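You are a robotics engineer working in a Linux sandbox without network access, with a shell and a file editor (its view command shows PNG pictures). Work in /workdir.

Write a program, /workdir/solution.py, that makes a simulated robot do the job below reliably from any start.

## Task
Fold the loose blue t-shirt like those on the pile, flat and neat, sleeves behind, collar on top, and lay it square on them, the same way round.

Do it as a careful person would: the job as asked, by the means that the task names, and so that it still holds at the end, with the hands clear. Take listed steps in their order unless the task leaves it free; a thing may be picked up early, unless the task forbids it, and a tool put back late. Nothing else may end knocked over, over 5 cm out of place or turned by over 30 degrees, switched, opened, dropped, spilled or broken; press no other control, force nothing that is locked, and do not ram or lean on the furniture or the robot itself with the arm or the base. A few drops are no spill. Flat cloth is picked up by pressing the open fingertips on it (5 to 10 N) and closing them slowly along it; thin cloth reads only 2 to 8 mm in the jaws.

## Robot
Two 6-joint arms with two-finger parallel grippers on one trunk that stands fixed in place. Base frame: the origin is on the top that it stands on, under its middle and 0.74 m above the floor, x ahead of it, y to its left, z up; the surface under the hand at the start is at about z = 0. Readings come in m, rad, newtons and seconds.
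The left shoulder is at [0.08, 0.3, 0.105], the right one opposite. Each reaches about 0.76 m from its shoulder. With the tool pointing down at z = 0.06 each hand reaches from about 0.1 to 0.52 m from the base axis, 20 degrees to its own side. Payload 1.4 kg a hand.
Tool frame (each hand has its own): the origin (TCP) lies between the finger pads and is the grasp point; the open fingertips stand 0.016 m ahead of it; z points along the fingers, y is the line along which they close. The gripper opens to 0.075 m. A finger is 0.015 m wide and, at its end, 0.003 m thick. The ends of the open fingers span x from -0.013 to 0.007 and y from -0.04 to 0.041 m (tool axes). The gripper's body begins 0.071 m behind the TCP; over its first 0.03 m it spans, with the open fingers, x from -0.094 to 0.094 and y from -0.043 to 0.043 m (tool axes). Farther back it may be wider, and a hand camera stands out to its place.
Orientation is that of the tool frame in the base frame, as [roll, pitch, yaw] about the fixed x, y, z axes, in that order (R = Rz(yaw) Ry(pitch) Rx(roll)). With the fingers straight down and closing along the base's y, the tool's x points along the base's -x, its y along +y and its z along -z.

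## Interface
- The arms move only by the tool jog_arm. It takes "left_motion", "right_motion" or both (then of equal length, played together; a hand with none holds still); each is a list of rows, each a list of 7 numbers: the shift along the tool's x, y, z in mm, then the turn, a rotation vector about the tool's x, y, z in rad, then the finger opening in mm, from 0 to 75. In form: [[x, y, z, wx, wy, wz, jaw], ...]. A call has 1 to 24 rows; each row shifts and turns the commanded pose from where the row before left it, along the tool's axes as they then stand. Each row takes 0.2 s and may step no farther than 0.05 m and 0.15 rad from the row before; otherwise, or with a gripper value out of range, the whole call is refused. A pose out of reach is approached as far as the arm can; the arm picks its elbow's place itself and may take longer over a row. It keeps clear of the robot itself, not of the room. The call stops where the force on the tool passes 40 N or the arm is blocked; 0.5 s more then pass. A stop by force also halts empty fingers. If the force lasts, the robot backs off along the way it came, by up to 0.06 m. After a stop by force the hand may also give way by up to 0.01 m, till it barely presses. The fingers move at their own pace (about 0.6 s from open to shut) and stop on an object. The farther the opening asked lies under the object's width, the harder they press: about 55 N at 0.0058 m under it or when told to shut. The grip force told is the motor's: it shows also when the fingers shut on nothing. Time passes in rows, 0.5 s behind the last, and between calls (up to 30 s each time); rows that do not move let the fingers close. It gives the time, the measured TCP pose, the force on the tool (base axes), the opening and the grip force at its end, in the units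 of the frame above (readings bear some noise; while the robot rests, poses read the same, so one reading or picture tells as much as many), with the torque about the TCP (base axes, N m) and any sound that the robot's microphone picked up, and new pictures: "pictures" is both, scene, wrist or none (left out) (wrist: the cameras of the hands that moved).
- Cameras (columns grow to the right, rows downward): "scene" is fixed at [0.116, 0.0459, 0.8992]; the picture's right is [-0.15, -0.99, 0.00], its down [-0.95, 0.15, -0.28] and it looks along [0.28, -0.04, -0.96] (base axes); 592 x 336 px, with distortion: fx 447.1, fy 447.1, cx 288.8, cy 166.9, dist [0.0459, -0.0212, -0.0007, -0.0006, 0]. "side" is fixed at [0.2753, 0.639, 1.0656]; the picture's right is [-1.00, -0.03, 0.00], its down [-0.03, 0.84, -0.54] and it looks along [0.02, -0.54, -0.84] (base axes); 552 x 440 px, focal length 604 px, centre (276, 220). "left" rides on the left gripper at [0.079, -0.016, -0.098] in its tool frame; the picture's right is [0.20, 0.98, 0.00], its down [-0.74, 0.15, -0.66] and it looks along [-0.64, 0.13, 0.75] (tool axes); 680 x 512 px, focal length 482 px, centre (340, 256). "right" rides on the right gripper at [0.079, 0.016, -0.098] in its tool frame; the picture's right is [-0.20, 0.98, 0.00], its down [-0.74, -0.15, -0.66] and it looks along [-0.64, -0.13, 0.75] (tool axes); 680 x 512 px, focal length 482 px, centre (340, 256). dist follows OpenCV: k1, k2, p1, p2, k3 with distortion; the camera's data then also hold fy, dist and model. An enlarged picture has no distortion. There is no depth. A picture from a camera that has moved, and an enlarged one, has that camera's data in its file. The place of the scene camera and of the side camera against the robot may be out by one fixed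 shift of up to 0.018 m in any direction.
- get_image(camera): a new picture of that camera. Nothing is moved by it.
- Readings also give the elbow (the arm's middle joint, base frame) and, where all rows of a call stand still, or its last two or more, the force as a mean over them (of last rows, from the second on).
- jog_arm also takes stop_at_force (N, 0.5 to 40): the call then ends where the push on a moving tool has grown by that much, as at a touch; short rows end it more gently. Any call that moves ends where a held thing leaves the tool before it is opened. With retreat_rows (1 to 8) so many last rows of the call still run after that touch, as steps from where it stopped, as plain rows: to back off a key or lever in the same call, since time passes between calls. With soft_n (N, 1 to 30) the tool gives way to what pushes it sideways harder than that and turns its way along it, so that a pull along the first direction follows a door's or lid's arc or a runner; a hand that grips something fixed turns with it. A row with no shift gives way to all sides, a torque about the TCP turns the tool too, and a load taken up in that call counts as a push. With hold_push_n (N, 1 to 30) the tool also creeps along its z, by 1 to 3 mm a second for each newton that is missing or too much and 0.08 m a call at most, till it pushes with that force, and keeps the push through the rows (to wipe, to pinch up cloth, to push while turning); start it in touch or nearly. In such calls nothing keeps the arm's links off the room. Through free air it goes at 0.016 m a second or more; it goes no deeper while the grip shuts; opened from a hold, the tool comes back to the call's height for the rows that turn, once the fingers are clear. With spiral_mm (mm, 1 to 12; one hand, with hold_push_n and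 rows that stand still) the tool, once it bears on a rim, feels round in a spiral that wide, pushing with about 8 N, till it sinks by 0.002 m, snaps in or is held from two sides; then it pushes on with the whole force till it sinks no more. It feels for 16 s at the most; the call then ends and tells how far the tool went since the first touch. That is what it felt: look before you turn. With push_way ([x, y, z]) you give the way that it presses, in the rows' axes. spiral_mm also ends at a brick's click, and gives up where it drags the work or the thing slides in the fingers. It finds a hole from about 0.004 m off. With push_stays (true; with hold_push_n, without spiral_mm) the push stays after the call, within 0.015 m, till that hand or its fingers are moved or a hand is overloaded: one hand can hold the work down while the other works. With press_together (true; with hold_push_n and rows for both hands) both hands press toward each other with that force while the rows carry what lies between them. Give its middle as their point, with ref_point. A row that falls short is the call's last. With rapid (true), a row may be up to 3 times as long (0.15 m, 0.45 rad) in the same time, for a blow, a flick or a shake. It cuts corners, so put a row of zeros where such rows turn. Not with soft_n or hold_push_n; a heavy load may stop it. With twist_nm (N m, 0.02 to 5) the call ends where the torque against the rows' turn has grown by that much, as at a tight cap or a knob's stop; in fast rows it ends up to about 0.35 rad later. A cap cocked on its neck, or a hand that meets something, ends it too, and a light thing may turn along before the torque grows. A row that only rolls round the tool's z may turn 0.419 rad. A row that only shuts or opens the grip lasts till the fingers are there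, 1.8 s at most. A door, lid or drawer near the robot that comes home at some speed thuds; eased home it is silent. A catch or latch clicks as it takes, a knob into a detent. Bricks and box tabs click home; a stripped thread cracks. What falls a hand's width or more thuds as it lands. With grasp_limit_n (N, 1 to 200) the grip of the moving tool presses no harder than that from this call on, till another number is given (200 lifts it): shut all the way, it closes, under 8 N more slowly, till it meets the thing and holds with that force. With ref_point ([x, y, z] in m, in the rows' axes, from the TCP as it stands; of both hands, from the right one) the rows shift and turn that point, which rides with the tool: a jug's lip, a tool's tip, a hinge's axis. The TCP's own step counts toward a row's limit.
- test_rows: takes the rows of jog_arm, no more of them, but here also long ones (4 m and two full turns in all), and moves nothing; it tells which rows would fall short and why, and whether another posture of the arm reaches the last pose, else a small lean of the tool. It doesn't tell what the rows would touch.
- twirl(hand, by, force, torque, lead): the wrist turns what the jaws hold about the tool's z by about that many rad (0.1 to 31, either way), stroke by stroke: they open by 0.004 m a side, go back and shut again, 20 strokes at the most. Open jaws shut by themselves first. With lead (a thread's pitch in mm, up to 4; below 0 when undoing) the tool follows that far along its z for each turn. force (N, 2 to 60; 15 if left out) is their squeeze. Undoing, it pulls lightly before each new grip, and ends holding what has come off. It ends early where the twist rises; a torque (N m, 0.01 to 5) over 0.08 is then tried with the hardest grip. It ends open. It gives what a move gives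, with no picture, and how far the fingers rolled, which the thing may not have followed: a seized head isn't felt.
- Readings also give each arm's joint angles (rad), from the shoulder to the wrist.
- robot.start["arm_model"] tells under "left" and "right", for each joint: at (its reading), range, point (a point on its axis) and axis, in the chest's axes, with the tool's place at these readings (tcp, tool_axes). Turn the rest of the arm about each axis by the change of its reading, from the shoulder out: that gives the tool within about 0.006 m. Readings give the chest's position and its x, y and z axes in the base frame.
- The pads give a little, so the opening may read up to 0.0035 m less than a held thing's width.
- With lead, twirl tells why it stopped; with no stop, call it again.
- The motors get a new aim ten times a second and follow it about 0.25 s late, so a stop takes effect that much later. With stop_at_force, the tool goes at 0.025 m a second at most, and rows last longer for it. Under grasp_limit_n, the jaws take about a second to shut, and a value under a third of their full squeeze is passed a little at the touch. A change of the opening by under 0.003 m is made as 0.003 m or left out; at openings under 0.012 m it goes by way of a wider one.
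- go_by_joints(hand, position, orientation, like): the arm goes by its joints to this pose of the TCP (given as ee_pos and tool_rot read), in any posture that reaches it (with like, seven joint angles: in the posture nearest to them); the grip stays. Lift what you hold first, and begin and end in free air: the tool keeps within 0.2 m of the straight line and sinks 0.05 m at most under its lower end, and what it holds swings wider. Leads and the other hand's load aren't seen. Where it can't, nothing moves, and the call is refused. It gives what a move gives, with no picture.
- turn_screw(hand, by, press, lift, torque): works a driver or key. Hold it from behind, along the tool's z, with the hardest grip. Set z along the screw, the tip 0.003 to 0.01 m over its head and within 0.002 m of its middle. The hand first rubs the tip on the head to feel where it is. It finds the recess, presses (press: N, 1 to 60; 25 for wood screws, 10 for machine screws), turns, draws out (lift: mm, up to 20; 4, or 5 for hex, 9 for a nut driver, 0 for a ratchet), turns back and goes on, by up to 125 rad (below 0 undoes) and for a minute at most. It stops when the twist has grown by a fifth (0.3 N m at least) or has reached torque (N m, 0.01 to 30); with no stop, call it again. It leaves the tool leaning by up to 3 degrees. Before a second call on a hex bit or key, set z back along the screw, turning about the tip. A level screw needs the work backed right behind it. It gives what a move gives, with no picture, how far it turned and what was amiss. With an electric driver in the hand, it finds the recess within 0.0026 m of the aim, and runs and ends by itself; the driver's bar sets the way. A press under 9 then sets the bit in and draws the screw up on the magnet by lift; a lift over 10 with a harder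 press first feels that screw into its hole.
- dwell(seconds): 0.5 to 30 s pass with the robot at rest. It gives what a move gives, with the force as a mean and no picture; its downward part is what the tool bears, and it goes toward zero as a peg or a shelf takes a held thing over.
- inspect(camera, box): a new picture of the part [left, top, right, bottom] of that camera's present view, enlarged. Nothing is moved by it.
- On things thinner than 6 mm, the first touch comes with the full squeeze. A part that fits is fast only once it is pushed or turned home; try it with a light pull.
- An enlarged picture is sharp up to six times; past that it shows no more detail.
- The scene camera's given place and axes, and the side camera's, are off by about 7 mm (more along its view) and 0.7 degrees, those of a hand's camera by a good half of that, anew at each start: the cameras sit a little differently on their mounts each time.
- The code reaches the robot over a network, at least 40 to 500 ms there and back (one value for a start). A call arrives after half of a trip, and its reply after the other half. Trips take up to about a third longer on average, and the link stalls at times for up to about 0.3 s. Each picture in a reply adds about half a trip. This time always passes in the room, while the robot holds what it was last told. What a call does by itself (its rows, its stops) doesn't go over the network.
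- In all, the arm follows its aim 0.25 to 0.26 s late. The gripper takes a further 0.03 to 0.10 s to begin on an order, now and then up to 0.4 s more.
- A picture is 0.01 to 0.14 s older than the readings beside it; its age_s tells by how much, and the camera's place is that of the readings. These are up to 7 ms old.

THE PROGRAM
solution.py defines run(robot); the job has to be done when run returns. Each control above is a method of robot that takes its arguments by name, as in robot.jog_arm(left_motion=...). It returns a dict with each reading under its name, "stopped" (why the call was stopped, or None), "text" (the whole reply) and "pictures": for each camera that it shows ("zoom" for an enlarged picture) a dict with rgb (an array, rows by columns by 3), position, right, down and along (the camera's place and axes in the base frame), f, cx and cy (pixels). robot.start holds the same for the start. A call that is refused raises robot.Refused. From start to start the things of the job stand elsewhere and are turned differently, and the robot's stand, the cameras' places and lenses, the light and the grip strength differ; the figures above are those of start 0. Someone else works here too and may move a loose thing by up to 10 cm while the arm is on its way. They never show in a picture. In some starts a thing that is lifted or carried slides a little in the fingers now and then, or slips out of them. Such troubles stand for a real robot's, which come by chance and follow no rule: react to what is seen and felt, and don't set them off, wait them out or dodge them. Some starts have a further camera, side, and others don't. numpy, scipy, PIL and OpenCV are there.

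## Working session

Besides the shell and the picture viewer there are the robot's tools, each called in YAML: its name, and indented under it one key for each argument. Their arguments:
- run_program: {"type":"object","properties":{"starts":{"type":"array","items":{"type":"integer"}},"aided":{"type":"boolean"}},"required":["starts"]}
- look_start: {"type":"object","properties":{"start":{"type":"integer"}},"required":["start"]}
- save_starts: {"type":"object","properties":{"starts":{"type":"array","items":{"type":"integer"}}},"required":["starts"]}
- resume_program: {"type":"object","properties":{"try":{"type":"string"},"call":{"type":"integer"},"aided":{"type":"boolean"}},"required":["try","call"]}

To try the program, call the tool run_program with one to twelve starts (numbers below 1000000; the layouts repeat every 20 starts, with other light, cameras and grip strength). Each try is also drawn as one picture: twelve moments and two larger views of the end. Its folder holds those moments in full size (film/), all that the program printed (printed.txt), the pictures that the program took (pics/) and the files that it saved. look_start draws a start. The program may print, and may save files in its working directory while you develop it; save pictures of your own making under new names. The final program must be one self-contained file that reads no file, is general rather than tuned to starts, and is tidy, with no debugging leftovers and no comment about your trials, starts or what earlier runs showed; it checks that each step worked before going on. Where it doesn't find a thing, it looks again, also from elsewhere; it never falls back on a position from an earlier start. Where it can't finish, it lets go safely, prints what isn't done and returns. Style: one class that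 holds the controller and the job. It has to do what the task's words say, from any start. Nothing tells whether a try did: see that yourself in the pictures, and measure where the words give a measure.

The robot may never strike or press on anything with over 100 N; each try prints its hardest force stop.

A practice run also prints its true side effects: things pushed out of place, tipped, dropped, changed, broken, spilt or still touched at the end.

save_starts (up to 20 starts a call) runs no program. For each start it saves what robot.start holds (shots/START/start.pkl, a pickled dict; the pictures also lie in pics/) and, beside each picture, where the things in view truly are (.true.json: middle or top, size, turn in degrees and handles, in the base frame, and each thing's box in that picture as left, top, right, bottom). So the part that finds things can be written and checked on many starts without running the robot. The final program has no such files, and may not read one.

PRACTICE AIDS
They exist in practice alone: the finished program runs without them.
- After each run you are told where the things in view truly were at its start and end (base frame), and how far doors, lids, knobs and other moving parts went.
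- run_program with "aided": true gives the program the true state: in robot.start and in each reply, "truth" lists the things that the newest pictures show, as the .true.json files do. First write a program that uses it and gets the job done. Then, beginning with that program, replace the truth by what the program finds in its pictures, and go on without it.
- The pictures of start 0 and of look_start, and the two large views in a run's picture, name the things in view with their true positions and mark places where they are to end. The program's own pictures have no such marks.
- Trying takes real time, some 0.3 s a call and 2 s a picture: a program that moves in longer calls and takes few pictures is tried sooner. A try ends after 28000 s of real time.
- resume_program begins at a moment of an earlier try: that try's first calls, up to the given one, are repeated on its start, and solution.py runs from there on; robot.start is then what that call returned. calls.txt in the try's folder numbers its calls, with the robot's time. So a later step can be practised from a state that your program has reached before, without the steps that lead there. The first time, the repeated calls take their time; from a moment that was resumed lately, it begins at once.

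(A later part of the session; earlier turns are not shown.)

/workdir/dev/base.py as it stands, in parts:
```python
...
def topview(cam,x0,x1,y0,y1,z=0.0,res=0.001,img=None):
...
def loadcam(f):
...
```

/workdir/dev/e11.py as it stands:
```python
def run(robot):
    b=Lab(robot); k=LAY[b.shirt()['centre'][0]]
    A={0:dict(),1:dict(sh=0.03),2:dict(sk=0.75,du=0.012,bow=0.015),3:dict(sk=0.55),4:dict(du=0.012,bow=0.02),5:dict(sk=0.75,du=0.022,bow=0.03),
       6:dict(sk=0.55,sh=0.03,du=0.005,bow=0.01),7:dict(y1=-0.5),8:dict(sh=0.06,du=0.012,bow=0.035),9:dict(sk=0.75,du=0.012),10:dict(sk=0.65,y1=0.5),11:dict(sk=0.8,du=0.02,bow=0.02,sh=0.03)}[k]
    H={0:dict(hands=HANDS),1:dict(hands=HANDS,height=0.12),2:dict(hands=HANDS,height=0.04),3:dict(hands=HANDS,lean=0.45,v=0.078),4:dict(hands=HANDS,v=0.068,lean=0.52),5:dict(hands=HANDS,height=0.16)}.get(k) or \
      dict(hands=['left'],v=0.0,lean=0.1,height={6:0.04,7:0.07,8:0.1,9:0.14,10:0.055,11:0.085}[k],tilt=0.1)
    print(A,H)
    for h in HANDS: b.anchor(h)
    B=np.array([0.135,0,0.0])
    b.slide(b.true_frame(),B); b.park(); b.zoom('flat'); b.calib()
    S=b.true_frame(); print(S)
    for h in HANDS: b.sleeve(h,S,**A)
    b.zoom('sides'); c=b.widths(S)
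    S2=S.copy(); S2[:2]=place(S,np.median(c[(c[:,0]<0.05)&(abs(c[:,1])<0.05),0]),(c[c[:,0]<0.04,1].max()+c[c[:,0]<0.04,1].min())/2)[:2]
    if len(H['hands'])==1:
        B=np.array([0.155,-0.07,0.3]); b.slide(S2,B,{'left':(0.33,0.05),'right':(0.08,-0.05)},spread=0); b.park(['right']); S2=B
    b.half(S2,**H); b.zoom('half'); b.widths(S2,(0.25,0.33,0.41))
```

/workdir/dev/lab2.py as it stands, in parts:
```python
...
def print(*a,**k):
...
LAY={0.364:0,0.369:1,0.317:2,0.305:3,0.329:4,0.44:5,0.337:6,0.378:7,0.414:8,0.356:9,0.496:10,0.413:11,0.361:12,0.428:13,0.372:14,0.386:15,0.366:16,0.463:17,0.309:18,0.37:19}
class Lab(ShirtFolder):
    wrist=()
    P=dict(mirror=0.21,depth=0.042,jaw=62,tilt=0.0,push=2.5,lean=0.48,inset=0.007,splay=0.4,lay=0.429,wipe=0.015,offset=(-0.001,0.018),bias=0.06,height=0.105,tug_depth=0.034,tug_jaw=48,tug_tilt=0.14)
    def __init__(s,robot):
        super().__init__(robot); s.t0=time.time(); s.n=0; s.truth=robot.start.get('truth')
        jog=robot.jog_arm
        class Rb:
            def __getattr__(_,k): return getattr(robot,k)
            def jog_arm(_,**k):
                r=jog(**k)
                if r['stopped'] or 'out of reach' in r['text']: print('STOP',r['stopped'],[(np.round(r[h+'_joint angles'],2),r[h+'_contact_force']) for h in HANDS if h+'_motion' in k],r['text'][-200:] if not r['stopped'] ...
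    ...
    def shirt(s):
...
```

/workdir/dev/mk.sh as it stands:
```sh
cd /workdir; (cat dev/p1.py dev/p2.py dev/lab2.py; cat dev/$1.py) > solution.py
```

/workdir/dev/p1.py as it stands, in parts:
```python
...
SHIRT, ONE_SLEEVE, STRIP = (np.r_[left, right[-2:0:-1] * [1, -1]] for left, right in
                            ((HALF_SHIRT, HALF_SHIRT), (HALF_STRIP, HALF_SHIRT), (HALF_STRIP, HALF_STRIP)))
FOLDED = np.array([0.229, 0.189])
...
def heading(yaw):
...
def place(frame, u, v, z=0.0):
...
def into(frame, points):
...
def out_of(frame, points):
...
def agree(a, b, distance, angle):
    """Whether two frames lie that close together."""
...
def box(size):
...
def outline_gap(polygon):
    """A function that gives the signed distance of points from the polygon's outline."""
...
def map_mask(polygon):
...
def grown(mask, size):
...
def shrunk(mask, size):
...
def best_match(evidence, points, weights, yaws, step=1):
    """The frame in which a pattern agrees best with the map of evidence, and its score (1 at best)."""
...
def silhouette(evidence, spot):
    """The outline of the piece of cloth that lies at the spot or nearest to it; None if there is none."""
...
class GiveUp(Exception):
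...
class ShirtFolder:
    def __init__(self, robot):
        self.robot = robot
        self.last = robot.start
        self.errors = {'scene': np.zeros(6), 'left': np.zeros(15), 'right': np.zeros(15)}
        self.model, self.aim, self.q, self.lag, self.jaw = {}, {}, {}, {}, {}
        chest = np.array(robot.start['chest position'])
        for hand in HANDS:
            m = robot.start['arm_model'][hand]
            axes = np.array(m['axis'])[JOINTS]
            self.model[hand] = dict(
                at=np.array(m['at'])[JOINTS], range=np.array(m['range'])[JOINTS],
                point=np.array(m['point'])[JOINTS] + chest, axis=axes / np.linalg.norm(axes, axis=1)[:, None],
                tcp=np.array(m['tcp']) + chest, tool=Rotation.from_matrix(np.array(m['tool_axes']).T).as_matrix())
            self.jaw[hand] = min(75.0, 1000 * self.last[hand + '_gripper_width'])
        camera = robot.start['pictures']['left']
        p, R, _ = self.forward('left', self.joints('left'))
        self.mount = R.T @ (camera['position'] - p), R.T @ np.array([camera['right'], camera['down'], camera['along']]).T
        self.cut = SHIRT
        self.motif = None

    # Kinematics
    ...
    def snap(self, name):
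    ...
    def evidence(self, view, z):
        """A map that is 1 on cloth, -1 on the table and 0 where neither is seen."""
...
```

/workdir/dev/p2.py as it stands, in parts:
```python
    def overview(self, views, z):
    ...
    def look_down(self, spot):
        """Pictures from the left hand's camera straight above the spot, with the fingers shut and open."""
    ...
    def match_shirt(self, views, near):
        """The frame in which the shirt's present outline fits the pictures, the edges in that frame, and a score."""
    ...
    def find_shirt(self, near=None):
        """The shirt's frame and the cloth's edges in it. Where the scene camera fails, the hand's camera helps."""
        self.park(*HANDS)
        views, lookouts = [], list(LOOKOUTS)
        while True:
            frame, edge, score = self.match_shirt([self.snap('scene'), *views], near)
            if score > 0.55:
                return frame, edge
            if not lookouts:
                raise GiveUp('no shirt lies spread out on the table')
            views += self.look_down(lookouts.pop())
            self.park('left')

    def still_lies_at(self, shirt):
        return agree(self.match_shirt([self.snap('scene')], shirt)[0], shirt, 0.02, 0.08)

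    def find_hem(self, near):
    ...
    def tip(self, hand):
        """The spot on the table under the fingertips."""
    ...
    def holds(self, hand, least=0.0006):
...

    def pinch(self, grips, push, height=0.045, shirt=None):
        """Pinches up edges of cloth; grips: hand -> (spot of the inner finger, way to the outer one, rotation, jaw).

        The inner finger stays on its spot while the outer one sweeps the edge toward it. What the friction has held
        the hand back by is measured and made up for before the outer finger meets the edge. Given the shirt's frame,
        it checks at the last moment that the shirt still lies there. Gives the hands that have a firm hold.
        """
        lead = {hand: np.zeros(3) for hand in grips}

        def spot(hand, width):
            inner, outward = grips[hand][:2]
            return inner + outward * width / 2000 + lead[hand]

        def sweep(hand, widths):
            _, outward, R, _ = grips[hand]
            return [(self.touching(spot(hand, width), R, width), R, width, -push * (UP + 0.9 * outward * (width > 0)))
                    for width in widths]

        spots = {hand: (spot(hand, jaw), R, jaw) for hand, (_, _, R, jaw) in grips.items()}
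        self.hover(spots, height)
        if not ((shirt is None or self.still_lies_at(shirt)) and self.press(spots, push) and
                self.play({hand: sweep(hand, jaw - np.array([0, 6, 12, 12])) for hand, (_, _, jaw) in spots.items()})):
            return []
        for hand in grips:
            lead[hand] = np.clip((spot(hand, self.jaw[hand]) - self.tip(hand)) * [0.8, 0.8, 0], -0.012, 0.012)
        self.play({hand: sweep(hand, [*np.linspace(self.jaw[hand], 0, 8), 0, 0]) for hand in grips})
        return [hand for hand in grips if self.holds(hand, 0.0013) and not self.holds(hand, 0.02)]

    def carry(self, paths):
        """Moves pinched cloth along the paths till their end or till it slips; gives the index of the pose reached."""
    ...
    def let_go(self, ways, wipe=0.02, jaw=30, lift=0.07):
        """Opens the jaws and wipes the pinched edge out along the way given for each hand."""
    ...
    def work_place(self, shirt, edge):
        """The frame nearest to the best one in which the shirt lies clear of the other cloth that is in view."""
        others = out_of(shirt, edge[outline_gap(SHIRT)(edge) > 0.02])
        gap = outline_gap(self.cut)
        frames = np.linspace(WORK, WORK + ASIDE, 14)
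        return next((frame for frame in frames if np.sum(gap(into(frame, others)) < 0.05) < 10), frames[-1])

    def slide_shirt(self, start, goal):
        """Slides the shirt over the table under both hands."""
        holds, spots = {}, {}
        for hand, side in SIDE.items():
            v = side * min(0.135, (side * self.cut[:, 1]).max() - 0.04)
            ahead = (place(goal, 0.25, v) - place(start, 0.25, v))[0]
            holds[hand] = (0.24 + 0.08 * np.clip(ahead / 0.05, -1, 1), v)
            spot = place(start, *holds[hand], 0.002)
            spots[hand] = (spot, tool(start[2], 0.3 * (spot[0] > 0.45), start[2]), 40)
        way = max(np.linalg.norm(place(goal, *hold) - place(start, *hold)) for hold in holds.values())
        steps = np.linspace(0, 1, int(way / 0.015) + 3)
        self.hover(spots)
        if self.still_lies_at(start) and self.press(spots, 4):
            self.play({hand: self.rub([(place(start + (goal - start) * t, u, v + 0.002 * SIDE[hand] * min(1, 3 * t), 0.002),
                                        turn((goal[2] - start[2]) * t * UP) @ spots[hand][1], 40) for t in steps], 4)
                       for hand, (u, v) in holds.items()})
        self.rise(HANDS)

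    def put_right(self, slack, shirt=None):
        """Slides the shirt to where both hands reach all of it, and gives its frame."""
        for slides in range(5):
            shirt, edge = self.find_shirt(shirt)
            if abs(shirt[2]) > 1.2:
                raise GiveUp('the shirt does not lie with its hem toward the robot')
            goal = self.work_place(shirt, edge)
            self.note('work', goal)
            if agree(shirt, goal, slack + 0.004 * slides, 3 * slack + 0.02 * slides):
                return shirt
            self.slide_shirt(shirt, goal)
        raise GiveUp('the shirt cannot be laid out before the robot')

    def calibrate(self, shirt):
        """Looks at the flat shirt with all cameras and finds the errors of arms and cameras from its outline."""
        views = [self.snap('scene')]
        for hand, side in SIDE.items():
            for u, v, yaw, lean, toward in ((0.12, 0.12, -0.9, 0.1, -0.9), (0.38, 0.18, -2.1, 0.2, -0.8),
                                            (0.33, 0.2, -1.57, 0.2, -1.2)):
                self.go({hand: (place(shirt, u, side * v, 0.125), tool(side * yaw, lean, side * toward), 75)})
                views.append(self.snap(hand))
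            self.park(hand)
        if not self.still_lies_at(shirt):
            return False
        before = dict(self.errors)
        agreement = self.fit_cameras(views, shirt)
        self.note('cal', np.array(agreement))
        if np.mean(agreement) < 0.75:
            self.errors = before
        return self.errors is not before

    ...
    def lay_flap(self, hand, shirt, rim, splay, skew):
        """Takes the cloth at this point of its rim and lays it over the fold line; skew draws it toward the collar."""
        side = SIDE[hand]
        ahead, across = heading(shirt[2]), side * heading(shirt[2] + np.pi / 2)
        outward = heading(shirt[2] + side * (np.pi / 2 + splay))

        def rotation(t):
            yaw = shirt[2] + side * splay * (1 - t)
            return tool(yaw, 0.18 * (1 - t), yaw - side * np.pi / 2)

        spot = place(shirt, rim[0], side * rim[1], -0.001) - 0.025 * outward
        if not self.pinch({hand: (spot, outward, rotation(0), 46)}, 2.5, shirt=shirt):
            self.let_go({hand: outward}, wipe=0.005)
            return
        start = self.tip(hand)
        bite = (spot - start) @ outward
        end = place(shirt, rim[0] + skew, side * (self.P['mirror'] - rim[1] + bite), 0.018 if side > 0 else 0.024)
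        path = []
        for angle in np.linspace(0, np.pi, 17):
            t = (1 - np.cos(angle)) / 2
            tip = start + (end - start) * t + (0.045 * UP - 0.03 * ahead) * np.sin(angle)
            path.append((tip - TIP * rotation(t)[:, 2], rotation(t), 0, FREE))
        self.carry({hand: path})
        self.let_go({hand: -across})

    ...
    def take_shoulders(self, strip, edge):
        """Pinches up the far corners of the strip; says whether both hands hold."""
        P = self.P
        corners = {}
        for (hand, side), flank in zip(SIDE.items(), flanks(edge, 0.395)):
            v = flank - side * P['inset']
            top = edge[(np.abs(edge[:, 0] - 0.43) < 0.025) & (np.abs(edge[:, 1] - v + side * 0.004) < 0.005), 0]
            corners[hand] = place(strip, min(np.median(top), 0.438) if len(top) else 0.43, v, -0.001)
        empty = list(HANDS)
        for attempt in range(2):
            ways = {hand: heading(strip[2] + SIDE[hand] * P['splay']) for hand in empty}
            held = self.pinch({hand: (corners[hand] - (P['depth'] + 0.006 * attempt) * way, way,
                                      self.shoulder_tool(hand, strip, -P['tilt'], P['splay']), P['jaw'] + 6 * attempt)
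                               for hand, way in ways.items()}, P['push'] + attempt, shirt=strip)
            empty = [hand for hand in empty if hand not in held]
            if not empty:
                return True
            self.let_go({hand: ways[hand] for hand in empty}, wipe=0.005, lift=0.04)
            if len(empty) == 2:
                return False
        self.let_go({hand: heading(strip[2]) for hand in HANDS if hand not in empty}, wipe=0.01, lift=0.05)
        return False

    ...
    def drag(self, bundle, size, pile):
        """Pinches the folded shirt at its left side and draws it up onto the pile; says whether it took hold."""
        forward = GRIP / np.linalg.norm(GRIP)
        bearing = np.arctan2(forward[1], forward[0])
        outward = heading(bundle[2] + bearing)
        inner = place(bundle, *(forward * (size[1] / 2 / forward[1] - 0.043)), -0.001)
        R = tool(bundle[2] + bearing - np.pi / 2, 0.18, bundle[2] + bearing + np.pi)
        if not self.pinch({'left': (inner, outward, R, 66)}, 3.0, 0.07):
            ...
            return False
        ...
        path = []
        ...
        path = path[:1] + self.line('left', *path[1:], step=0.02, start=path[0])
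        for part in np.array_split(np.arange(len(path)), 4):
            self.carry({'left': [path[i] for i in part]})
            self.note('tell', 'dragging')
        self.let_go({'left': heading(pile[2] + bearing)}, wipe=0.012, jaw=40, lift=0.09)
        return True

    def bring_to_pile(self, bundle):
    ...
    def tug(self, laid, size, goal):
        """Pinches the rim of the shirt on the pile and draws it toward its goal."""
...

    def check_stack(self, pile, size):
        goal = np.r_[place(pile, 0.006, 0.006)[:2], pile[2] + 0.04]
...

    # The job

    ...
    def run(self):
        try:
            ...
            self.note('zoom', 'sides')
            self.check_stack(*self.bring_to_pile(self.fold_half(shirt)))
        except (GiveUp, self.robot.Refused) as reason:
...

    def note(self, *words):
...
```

View /workdir/dev/o.png

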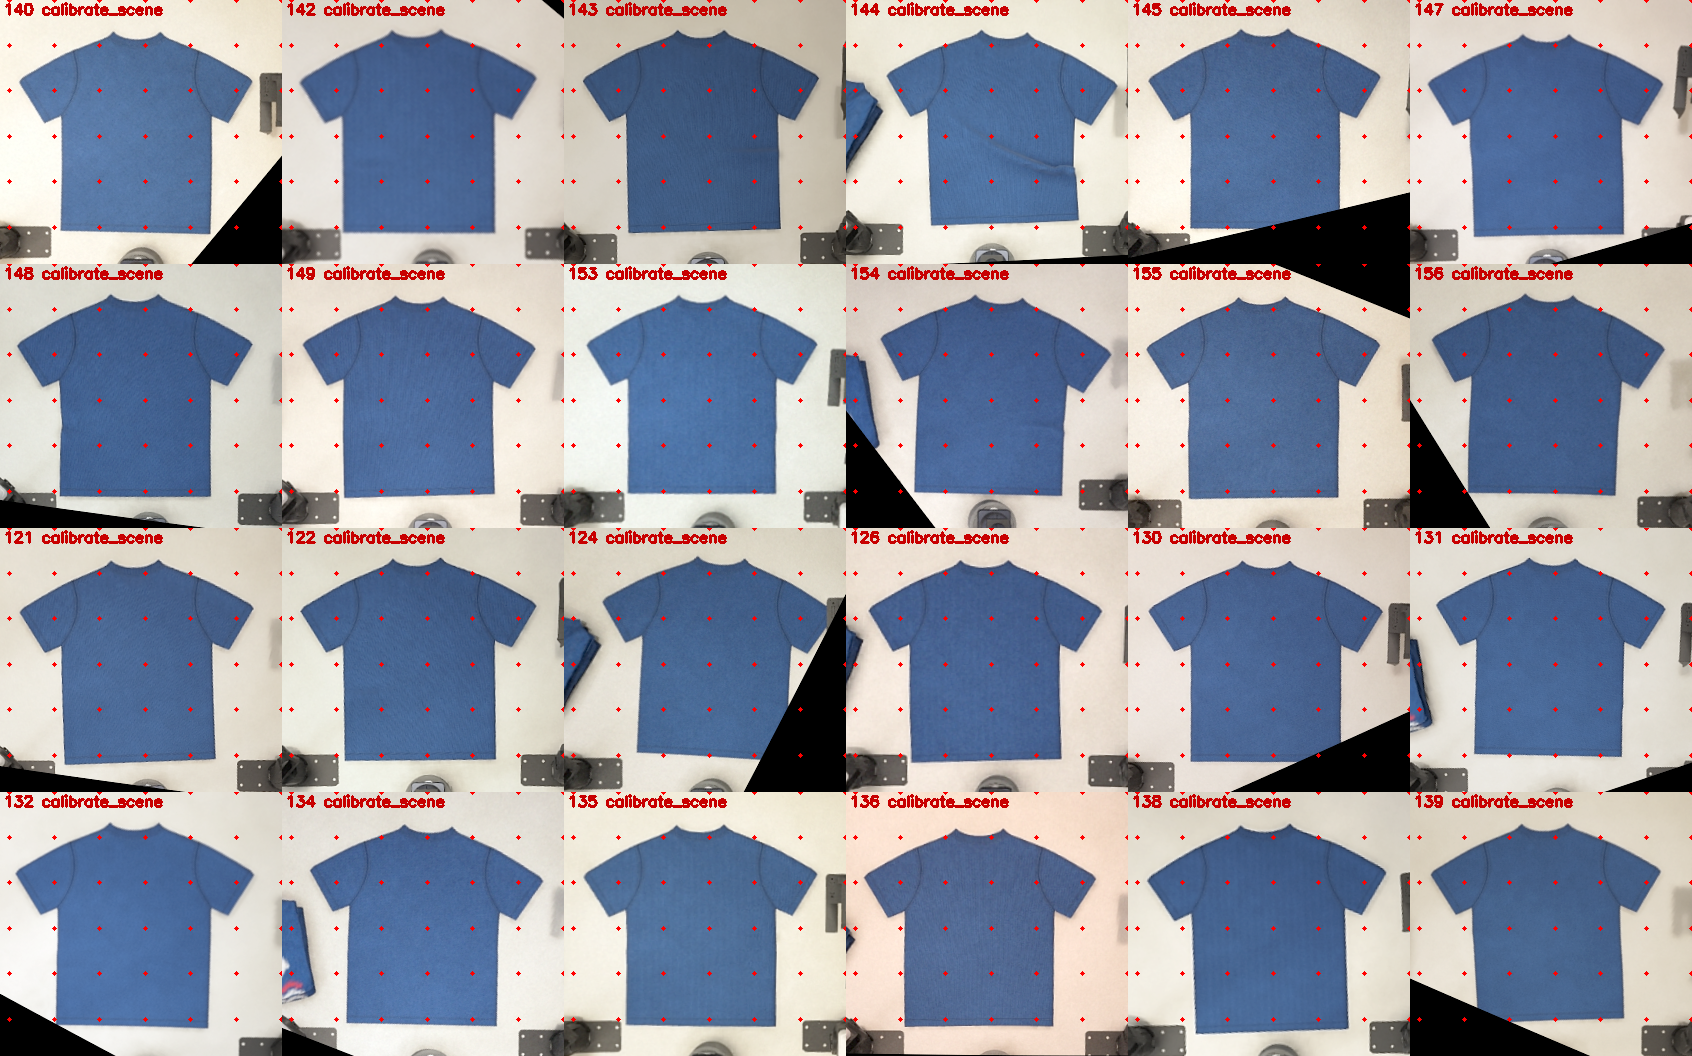

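```bash
cd /workdir && cat > dev/seq.py <<'E'
"""usage: seq.py out cols run first last [pattern]: rectified scene pictures of one run"""
import sys,glob,re,os; sys.path.insert(0,'/workdir/dev')
from base import *
X0,X1,Y0,Y1=[float(v) for v in os.environ.get('BOX','0.02,0.64,-0.3,0.32').split(',')]; RES=float(os.environ.get('RES',0.0018))
out,cols,d,a,b=sys.argv[1],int(sys.argv[2]),sys.argv[3],int(sys.argv[4]),int(sys.argv[5]); pat=sys.argv[6] if len(sys.argv)>6 else 'find_shirt|sides|half|hem'; ims=[]
for f in sorted(glob.glob(d+'/[0-9]*_*.png'),key=lambda f:int(os.path.basename(f).split('_')[0])):
    n=os.path.basename(f)
    if a<=int(n.split('_')[0])<=b and re.search(pat,n):
        im=topview(loadcam(f),X0,X1,Y0,Y1,float(os.environ.get('Z',0.005)),RES)[...,::-1].copy(); im=(255*(im/255.)**0.7).astype(np.uint8)
        cv2.putText(im,n[:-4],(3,14),0,0.5,(0,0,200),2); ims.append(im)
while len(ims)%cols: ims.append(ims[0]*0)
cv2.imwrite(out,np.vstack([np.hstack(ims[i:i+cols]) for i in range(0,len(ims),cols)]))
E
python3 dev/seq.py dev/o.png 5 runs/026_start143 10 26; sed -n '/^cal \[/,/^sides/p' runs/026_start143/log.txt | grep -A2 "^shirt\|^work\|slide_shirt rt\|slide_shirt.press" | grep -v "^--\|park\|hover" | cut -c1-100 | head -50; grep -B12 -A6 STOP runs/026_start143/log.txt | cut -c1-200
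```

```text
shirt [0.103 0.008 0.008] 0.91
work [0.08 0.02 0.  ]
    l p[311 142  68] err[ 4 -2  0] rot[0 0 0] F[-5  2 -2] w40.0
shirt [0.103 0.006 0.014] 0.76
put_right.slide_shirt.press rt96 t53.5 
    l p[308 143  21] err[ 1 -2  3] rot[ 0 -1  0] F[ 1  0 10] w40.0
    r p[ 304 -125   18] err[-2  0  0] rot[ 0  0 -1] F[ 0 -2  6] w40.0
put_right.slide_shirt rt108 t54.8 
    l p[287 155  21] err[ 1 -2  3] rot[ 0 -1  0] F[ 5 -4  8] w40.2
    r p[ 280 -114   19] err[-2  3  1] rot[1 1 0] F[6 0 6] w40.0
shirt [ 0.083  0.023 -0.018] 0.89
work [0.08 0.02 0.  ]
    l p[402 266  68] err[1 1 4] rot[ 0 -1 -1] F[-5  0 -2] w45.9
shirt [ 0.083  0.023 -0.018] 0.89
lay_flap.pinch.press rt128 t64.7 
    l p[402 263  23] err[ 1 -2  3] rot[-1  0  0] F[1 2 6] w45.9
shirt [ 0.08   0.019 -0.006] 0.88
outside left 0 0.0974496548838878
shirt [ 0.08   0.019 -0.006] 0.88
work [ 0.08  -0.008 -0.125]
    l p[326  72  71] err[-1  1  3] rot[ 0 -1 -1] F[-5  3 -1] w40.0
shirt [0.1   0.009 0.053] 0.63
put_right.slide_shirt.rise rt211 t85.0 
    l p[328  72 134] err[ 1  0 -4] rot[-1 -2  0] F[ 1 -1 -3] w40.0
shirt [ 0.08   0.019 -0.006] 0.88
work [ 0.08  -0.008 -0.125]
    l p[328  69  71] err[ 1 -2  3] rot[ 0 -1 -1] F[-6  4 -1] w40.0
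shirt [0.1   0.009 0.053] 0.63
put_right.slide_shirt.rise rt219 t93.2 
    l p[330  70 137] err[ 2 -1 -1] rot[-1 -2  0] F[-1  0 -3] w40.0
shirt [ 0.08   0.019 -0.006] 0.88
work [ 0.08  -0.008 -0.125]
    r p[ 392 -231   63] err[-1 -1 -1] rot[0 0 1] F[-5 -2 -2] w45.9
shirt [ 0.08   0.019 -0.007] 0.87
lay_flap.pinch.press rt227 t101.6 
    r p[ 393 -230   20] err[0 1 1] rot[ 0  0 -1] F[ 1 -1  8] w45.9
shirt [ 0.082  0.019 -0.007] 0.86
outside right 0 0.1331360478922829
sides {'name': 'blue t-shirt', 'centre': [0.312, 0.018, 0.008], 'corners': [[0.493, -0.072, 0.002], 
stage [0.4   0.289 0.143]
staged {'name': 'blue t-shirt', 'centre': [0.403, 0.29, 0.012], 'corners': [[0.523, 0.204, 0.008], [0.498, 0.41, 0.011], [0.295, 0.366, 0.011], [0.323, 0.182, 0.008]], 'top_z': 0.048, 'own_corners': [
see_folded.look_down.go rt835 t228.1 
    l p[242 505 250] err[ 1 -1 -4] rot[0 0 0] F[1 4 3] w0.0
see_folded.look_down.go rt837 t229.5 
    l p[242 504 250] err[ 1 -3 -4] rot[0 0 0] F[2 4 3] w75.1
folded [0.266 0.509 0.094] [0.217 0.185] 0.74 0.71
stage [0.403 0.29  0.154]
pinch.hover.go rt845 t235.8 
    l p[355 380  93] err[2 0 2] rot[ 0 -1  0] F[-4  0  0] w65.9
drag.pinch.press rt865 t238.8 
    l p[352 382  31] err[-1  2 10] rot[ 1  0 -1] F[-2  0 12] w65.9
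STOP stopped in row 3 (left hand): the force on the tool passed its limit at 40 N (the readings are from after the stop); the commanded pose is now the measured one [(array([-0.35,  0.33,  0.  ,  1.87
bring_to_pile.drag.pinch rt885 t240.8 
    l p[355 377  24] err[-1  3  4] rot[ 0  0 -1] F[-1  1  2] w53.7
bring_to_pile.drag.let_go rt899 t243.0 
    l p[351 393  92] err[ 4  2 -2] rot[ 0  0 -1] F[ 1  0 -2] w39.7
see_folded.look_down.go rt902 t247.0 
    l p[384 305 250] err[-1 -1 -3] rot[ 1  0 -1] F[4 2 3] w0.0
```

View /workdir/dev/o.png

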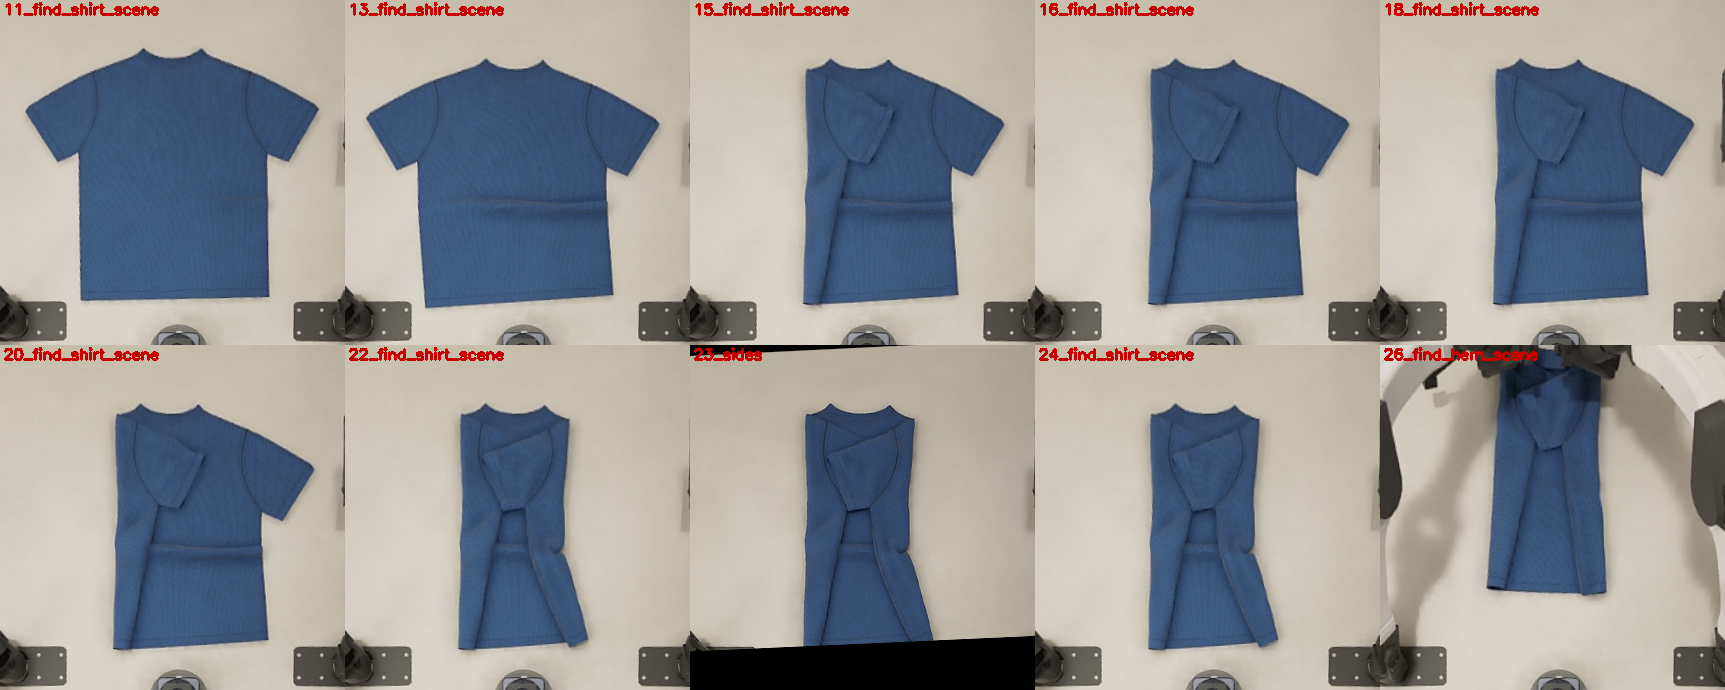

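```bash
cd /workdir && cp dev/p1.py dev/p1_v21.py && cp dev/p2.py dev/p2_v21.py && cp dev/lab2.py dev/lab2_v21.py && python3 - <<'E'
import re
p=open('dev/p2.py').read(); q=open('dev/p1.py').read()
def rep(a,b,n=1):
    global p
    assert p.count(a)==n,(a,p.count(a)); p=p.replace(a,b)
rep("""            frame, edge, score = self.match_shirt([self.snap('scene'), *views], near)
            if score > 0.55:
                return frame, edge
""","""            scene = self.snap('scene')
            frame, edge, score = self.match_shirt([scene, *views], near)
            if score > 0.55:
                self.bare = (self.evidence(scene, 0.003) < -0.5) & grown(map_mask(out_of(frame, self.cut)), 35)
                return frame, edge
""")
rep("""    def still_lies_at(self, shirt):
        return agree(self.match_shirt([self.snap('scene')], shirt)[0], shirt, 0.02, 0.08)
""",'''    def undisturbed(self):
        """Whether the table round the shirt is still as bare as when the shirt was last found."""
        strayed = shrunk(self.bare & (self.evidence(self.snap('scene'), 0.003) > 0.5), 5)
        self.note('strayed', strayed.sum())
        return strayed.sum() < 15
''')
rep("def pinch(self, grips, push, height=0.045, shirt=None):","def pinch(self, grips, push, height=0.045, check=None):")
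rep("""the hand back by is measured and made up for before the outer finger meets the edge. Given the shirt's frame,
        it checks at the last moment that the shirt still lies there. Gives the hands that have a firm hold.""",
"""the hand back by is measured and made up for before the outer finger meets the edge. A check, if given, has
        to pass just before the hands go down. Gives the hands that have a firm hold.""")
rep("(shirt is None or self.still_lies_at(shirt))","(check is None or check())")
rep("if self.still_lies_at(start) and","if self.undisturbed() and")
rep("if not self.still_lies_at(shirt):","if not self.undisturbed():")
rep("2.5, shirt=shirt)","2.5, check=self.undisturbed)")
rep("attempt, shirt=strip)","attempt, check=None if attempt else self.undisturbed)")
rep("outline_gap(SHIRT)(edge) > 0.02]","outline_gap(SHIRT)(edge) > 0.035]")
rep('''        """Slides the shirt over the table under both hands."""''','''        """Slides the shirt over the table under both hands, each placed so that it draws more cloth than it pushes."""''')
rep("""            ahead = (place(goal, 0.25, v) - place(start, 0.25, v))[0]
            holds[hand] = (0.24 + 0.08 * np.clip(ahead / 0.05, -1, 1), v)
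""","""            shift = place(goal, 0.23, v) - place(start, 0.23, v)
            holds[hand] = (0.22 + 0.12 * (shift @ heading(start[2])) / max(np.linalg.norm(shift), 0.001), v)
""")
rep('''        """Slides the shirt to where both hands reach all of it, and gives its frame."""
        for slides in range(5):''','''        """Slides the shirt to where both hands reach all of it, and gives its frame.

        The flat shirt is first brought in line and then drawn toward the robot, which pulls out any pleat.
        """
        for slides in range(6):''')
rep("""            self.slide_shirt(shirt, goal)
""","""            if self.cut is SHIRT and max(abs(into(goal, shirt)[1]) / 0.025, abs(shirt[2] - goal[2]) / 0.09) > 1:
                goal = np.r_[place(goal, 0.04, 0)[:2], goal[2]]
            self.slide_shirt(shirt, goal)
""")
rep("agree(shirt, goal, slack + 0.004 * slides, 3 * slack + 0.02 * slides)","agree(shirt, goal, slack + 0.003 * slides, 3 * slack + 0.015 * slides)")
rep("says whether it took hold.","says whether it got there.")
rep("""        for part in np.array_split(np.arange(len(path)), 4):
            self.carry({'left': [path[i] for i in part]})
            self.note('tell', 'dragging')
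        self.let_go({'left': heading(pile[2] + bearing)}, wipe=0.012, jaw=40, lift=0.09)
        return True
""","""        self.carry({'left': path})
        short = np.linalg.norm(self.tip('left') - spots[-1])
        self.let_go({'left': heading(pile[2] + bearing)}, wipe=0.012, jaw=40, lift=0.09)
        return short < 0.11
""")
a=p.index("    def check_stack"); b=p.index("    # The job")
p=p[:a]+'''    def see_laid(self, pile):
        """The frame of the shirt on the pile, from its print and its sides, and how far cloth juts out over the pile."""
        for _ in range(2):
            views = self.look_down(pile)
            laid, score = best_match(self.overview(views, 0.062), *self.motif, pile[2] + np.arange(-0.5, 0.5, 0.015))
            outline = silhouette(self.overview(views, 0.052), pile)
            if outline is not None and score > 0.35:
                (u, v), outline = into(pile, laid), into(pile, outline)
                self.note('onpile', into(pile, laid), round(laid[2] - pile[2], 2), round(score, 2), outline.min(0), outline.max(0))
                self.note('tell', 'laid')
                v = (2 * v + outline[:, 1].min() + outline[:, 1].max()) / 4
                return np.r_[place(pile, u, v)[:2], laid[2]], (np.abs(outline) - FOLDED / 2).max()
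        raise GiveUp('the folded shirt is not to be seen on the pile')

    def square_up(self, pile, size):
        """Tugs the shirt on the pile till its corners lie over those of the pile."""
        goal = np.r_[place(pile, 0.003, 0.006)[:2], pile[2] + 0.05]
        for tugs in range(5):
            laid, jut = self.see_laid(pile)
            off = np.abs(into(goal, out_of(laid, box(size))) - box(size)).max()
            self.note('off', round(off, 3), round(jut, 3))
            if off < 0.014 + 0.002 * tugs or tugs == 4:
                break
            self.tug(laid, size, goal)
        if off > 0.025 or jut > 0.04:
            raise GiveUp('the shirt does not lie square on the pile')

'''+p[b:]
rep("self.check_stack(","self.square_up(")
open('dev/p2.py','w').write(p)
q=q.replace("        self.motif = None\n","        self.bare = self.motif = None\n"); open('dev/p1.py','w').write(q)
l=open('dev/lab2.py').read().replace("offset=(-0.001,0.018)","offset=(-0.005,0.016)").replace("height=0.105","height=0.12").replace("lay=0.429","lay=0.427"); open('dev/lab2.py','w').write(l)
E
cat dev/mk.sh dev/k1.py; sed -n '/def lay_over/,/return None/p' dev/p2.py | grep -n "lay'"
```

```text
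cd /workdir; (cat dev/p1.py dev/p2.py dev/lab2.py; cat dev/$1.py) > solution.py
"""kinematic check: python3 dev/k1.py 'python statements using b'"""
import sys,os; sys.path.insert(0,'/workdir/dev')
import fake
os.makedirs('/tmp/fk',exist_ok=True); os.chdir('/tmp/fk')
exec(open('/workdir/solution.py').read())
f=fake.Fake(int(os.environ.get('K',0))); b=Lab(f); b.save=lambda *a:0
for h in HANDS: b.anchor(h)
play=ShirtFolder.play
def pl(s,paths,**k):
    n=len(f.all); ok=play(s,paths,**k)
    import re
    A=np.array([[int(x) for x in re.findall(r'-?\d+',l)] for l in f.all[n:]])
    rot=[int(np.degrees(np.linalg.norm(turn_vector(s.planned(h)[1]@paths[h][-1][1].T)))) for h in paths]
    if not os.environ.get('Q') or A[:,2].min()<20 or A[:,3].min()<50 or A[:,5].max()>640 or A[:,6].min()<-390 or max(rot)>4 or A[:,1].max()>3:
        builtins.print('%-28s n%d ik%d pair%d body%d tab%d xmax%d ymin%d'%('.'.join(x.f_code.co_name for x in (sys._getframe(3),sys._getframe(2))),A[:,0].sum(),A[:,1].max(),*A[:,2:5].min(0),A[:,5].max(),A[:,6].min()),'rot',rot)
    return ok
ShirtFolder.play=pl
exec(sys.argv[1])
10:            R = self.shoulder_tool(hand, strip, 0.45 * t, self.P['splay'])
16:            near = place(lower, self.P['lay'] - into(lower, far)[0], into(strip, far)[1] - middle, 0.038)
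17:            R = self.shoulder_tool(hand, strip + (lower - strip) * t, 0.45 - 0.4 * t + 0.2 * np.sin(angle), self.P['splay'] * (1 - t))
```

```bash
cd /workdir && cat > dev/e22.py <<'E'
VS=[dict(inset=0.014,splay=0.2,tilt=0.1,lay=0.418),dict(inset=0.005,splay=0.6,tilt=0.0),dict(inset=0.01,splay=0.3,tilt=0.08,depth=0.046,jaw=66,push=3.2,lay=0.42)]
def trial(robot):
    b=Lab(robot); k=LAY[b.shirt()['centre'][0]]
    V=VS[k%3]
    b.P=dict(b.P,**V); print('variant',V)
    b.run()
E
sh dev/mk.sh e22; Q=1 python3 dev/k1.py "
b.undisturbed=lambda:True
S=[[0.138,0.05,0.04],[0.101,0.077,-0.296],[0.076,-0.046,0.268],[0.111,-0.123,0.258],[0.199,0.034,0.153],[0.161,-0.04,0.29],[0.123,-0.053,-0.088],[0.165,-0.082,0.024],[0.139,0.071,-0.316],[0.255,0.039,0.144],[0.131,-0.119,0.239]]
for s in S:
    builtins.print(s); b.park(*HANDS); b.slide_shirt(np.array(s),WORK+[0.04,0,0])
for g in (WORK,WORK+ASIDE*.6,WORK+ASIDE):
    builtins.print(g); b.park(*HANDS); b.slide_shirt(np.r_[place(g,0.04,0)[:2],g[2]],g)
b.cut=ONE_SLEEVE
for g in (WORK+ASIDE*.6,WORK+ASIDE,WORK+[0,-.03,-.1],WORK+[0.03,0,0]):
    builtins.print(g); b.park(*HANDS); b.slide_shirt(g,WORK)
"
```

```text
[0.138, 0.05, 0.04]
[0.101, 0.077, -0.296]
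[0.076, -0.046, 0.268]
slide_shirt.rise             n4 ik0 pair149 body127 tab88 xmax614 ymin-345 rot [3, 5]
[0.111, -0.123, 0.258]
[0.199, 0.034, 0.153]
[0.161, -0.04, 0.29]
[0.123, -0.053, -0.088]
[0.165, -0.082, 0.024]
[0.139, 0.071, -0.316]
[0.255, 0.039, 0.144]
[0.131, -0.119, 0.239]
[0.08 0.02 0.  ]
[ 0.08  -0.004 -0.108]
[ 0.08 -0.02 -0.18]
<module>.slide_shirt         n4 ik0 pair99 body44 tab77 xmax359 ymin-378 rot [0, 0]
slide_shirt.rise             n4 ik0 pair88 body52 tab86 xmax333 ymin-393 rot [0, 0]
[ 0.08  -0.004 -0.108]
[ 0.08 -0.02 -0.18]
[ 0.08 -0.01 -0.1 ]
[0.11 0.02 0.  ]
go.<genexpr>                 n12 ik0 pair-2 body77 tab130 xmax451 ymin-345 rot [0, 0]
slide_shirt.press            n11 ik0 pair-1 body92 tab73 xmax346 ymin-345 rot [0, 0]
<module>.slide_shirt         n4 ik0 pair4 body72 tab78 xmax330 ymin-345 rot [0, 0]
slide_shirt.rise             n4 ik0 pair-5 body75 tab85 xmax311 ymin-350 rot [0, 0]
```

```bash
cd /workdir && python3 - <<'E'
p=open('dev/p2.py').read()
a="""            holds[hand] = (0.22 + 0.12 * (shift @ heading(start[2])) / max(np.linalg.norm(shift), 0.001), v)
"""
b="""            ahead = shift @ heading(start[2]) / max(np.linalg.norm(shift), 0.001)
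            holds[hand] = (max(0.22 + 0.12 * ahead, 0.0 if self.cut is SHIRT else 0.17), v)
"""
assert a in p; open('dev/p2.py','w').write(p.replace(a,b))
E
sh dev/mk.sh e22; python3 dev/k1.py "
b.undisturbed=lambda:True
b.cut=ONE_SLEEVE
for g in (WORK+ASIDE*.6,WORK+[0.03,0,0],WORK+[0,.03,0],WORK+[-0.03,0,0]):
    builtins.print(g); b.park(*HANDS); b.slide_shirt(g,WORK)
b.cut=SHIRT
b.park(*HANDS); b.slide_shirt(WORK+[0.04,0,0],WORK)
" | grep -v "park\|press"
```

```text
[ 0.08  -0.004 -0.108]
go.<genexpr>                 n8 ik0 pair492 body75 tab182 xmax538 ymin-349 rot [0, 0]
go.<genexpr>                 n13 ik0 pair34 body86 tab135 xmax505 ymin-345 rot [0, 0]
<module>.slide_shirt         n5 ik0 pair47 body149 tab77 xmax477 ymin-345 rot [0, 0]
slide_shirt.rise             n4 ik0 pair43 body144 tab86 xmax474 ymin-345 rot [0, 0]
[0.11 0.02 0.  ]
go.<genexpr>                 n12 ik0 pair131 body70 tab165 xmax475 ymin-349 rot [0, 0]
go.<genexpr>                 n12 ik0 pair10 body85 tab136 xmax488 ymin-345 rot [0, 0]
<module>.slide_shirt         n4 ik0 pair20 body123 tab77 xmax408 ymin-345 rot [0, 0]
slide_shirt.rise             n4 ik0 pair14 body129 tab86 xmax391 ymin-345 rot [0, 0]
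[0.08 0.05 0.  ]
go.<genexpr>                 n12 ik0 pair108 body70 tab164 xmax460 ymin-349 rot [0, 0]
go.<genexpr>                 n11 ik0 pair14 body85 tab136 xmax490 ymin-345 rot [0, 0]
<module>.slide_shirt         n4 ik0 pair27 body142 tab77 xmax447 ymin-345 rot [0, 0]
slide_shirt.rise             n4 ik0 pair29 body136 tab86 xmax448 ymin-345 rot [0, 0]
[0.05 0.02 0.  ]
go.<genexpr>                 n13 ik0 pair80 body70 tab166 xmax489 ymin-349 rot [0, 0]
go.<genexpr>                 n13 ik0 pair34 body83 tab138 xmax562 ymin-345 rot [0, 0]
<module>.slide_shirt         n4 ik0 pair53 body177 tab72 xmax582 ymin-345 rot [0, 0]
slide_shirt.rise             n4 ik0 pair56 body133 tab88 xmax576 ymin-345 rot [3, 1]
go.<genexpr>                 n13 ik0 pair158 body75 tab162 xmax575 ymin-349 rot [0, 0]
go.<genexpr>                 n10 ik0 pair95 body73 tab131 xmax444 ymin-345 rot [0, 0]
<module>.slide_shirt         n4 ik0 pair98 body60 tab78 xmax345 ymin-345 rot [0, 0]
slide_shirt.rise             n4 ik0 pair88 body66 tab85 xmax319 ymin-350 rot [0, 0]
```

```bash
cd /workdir && sed -i 's/0.0 if self.cut is SHIRT else 0.17/0.0 if self.cut is SHIRT else 0.2/' dev/p2.py && sh dev/mk.sh e22 && python3 -c "import ast;ast.parse(open('solution.py').read())"
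```

```text
(no output)
```

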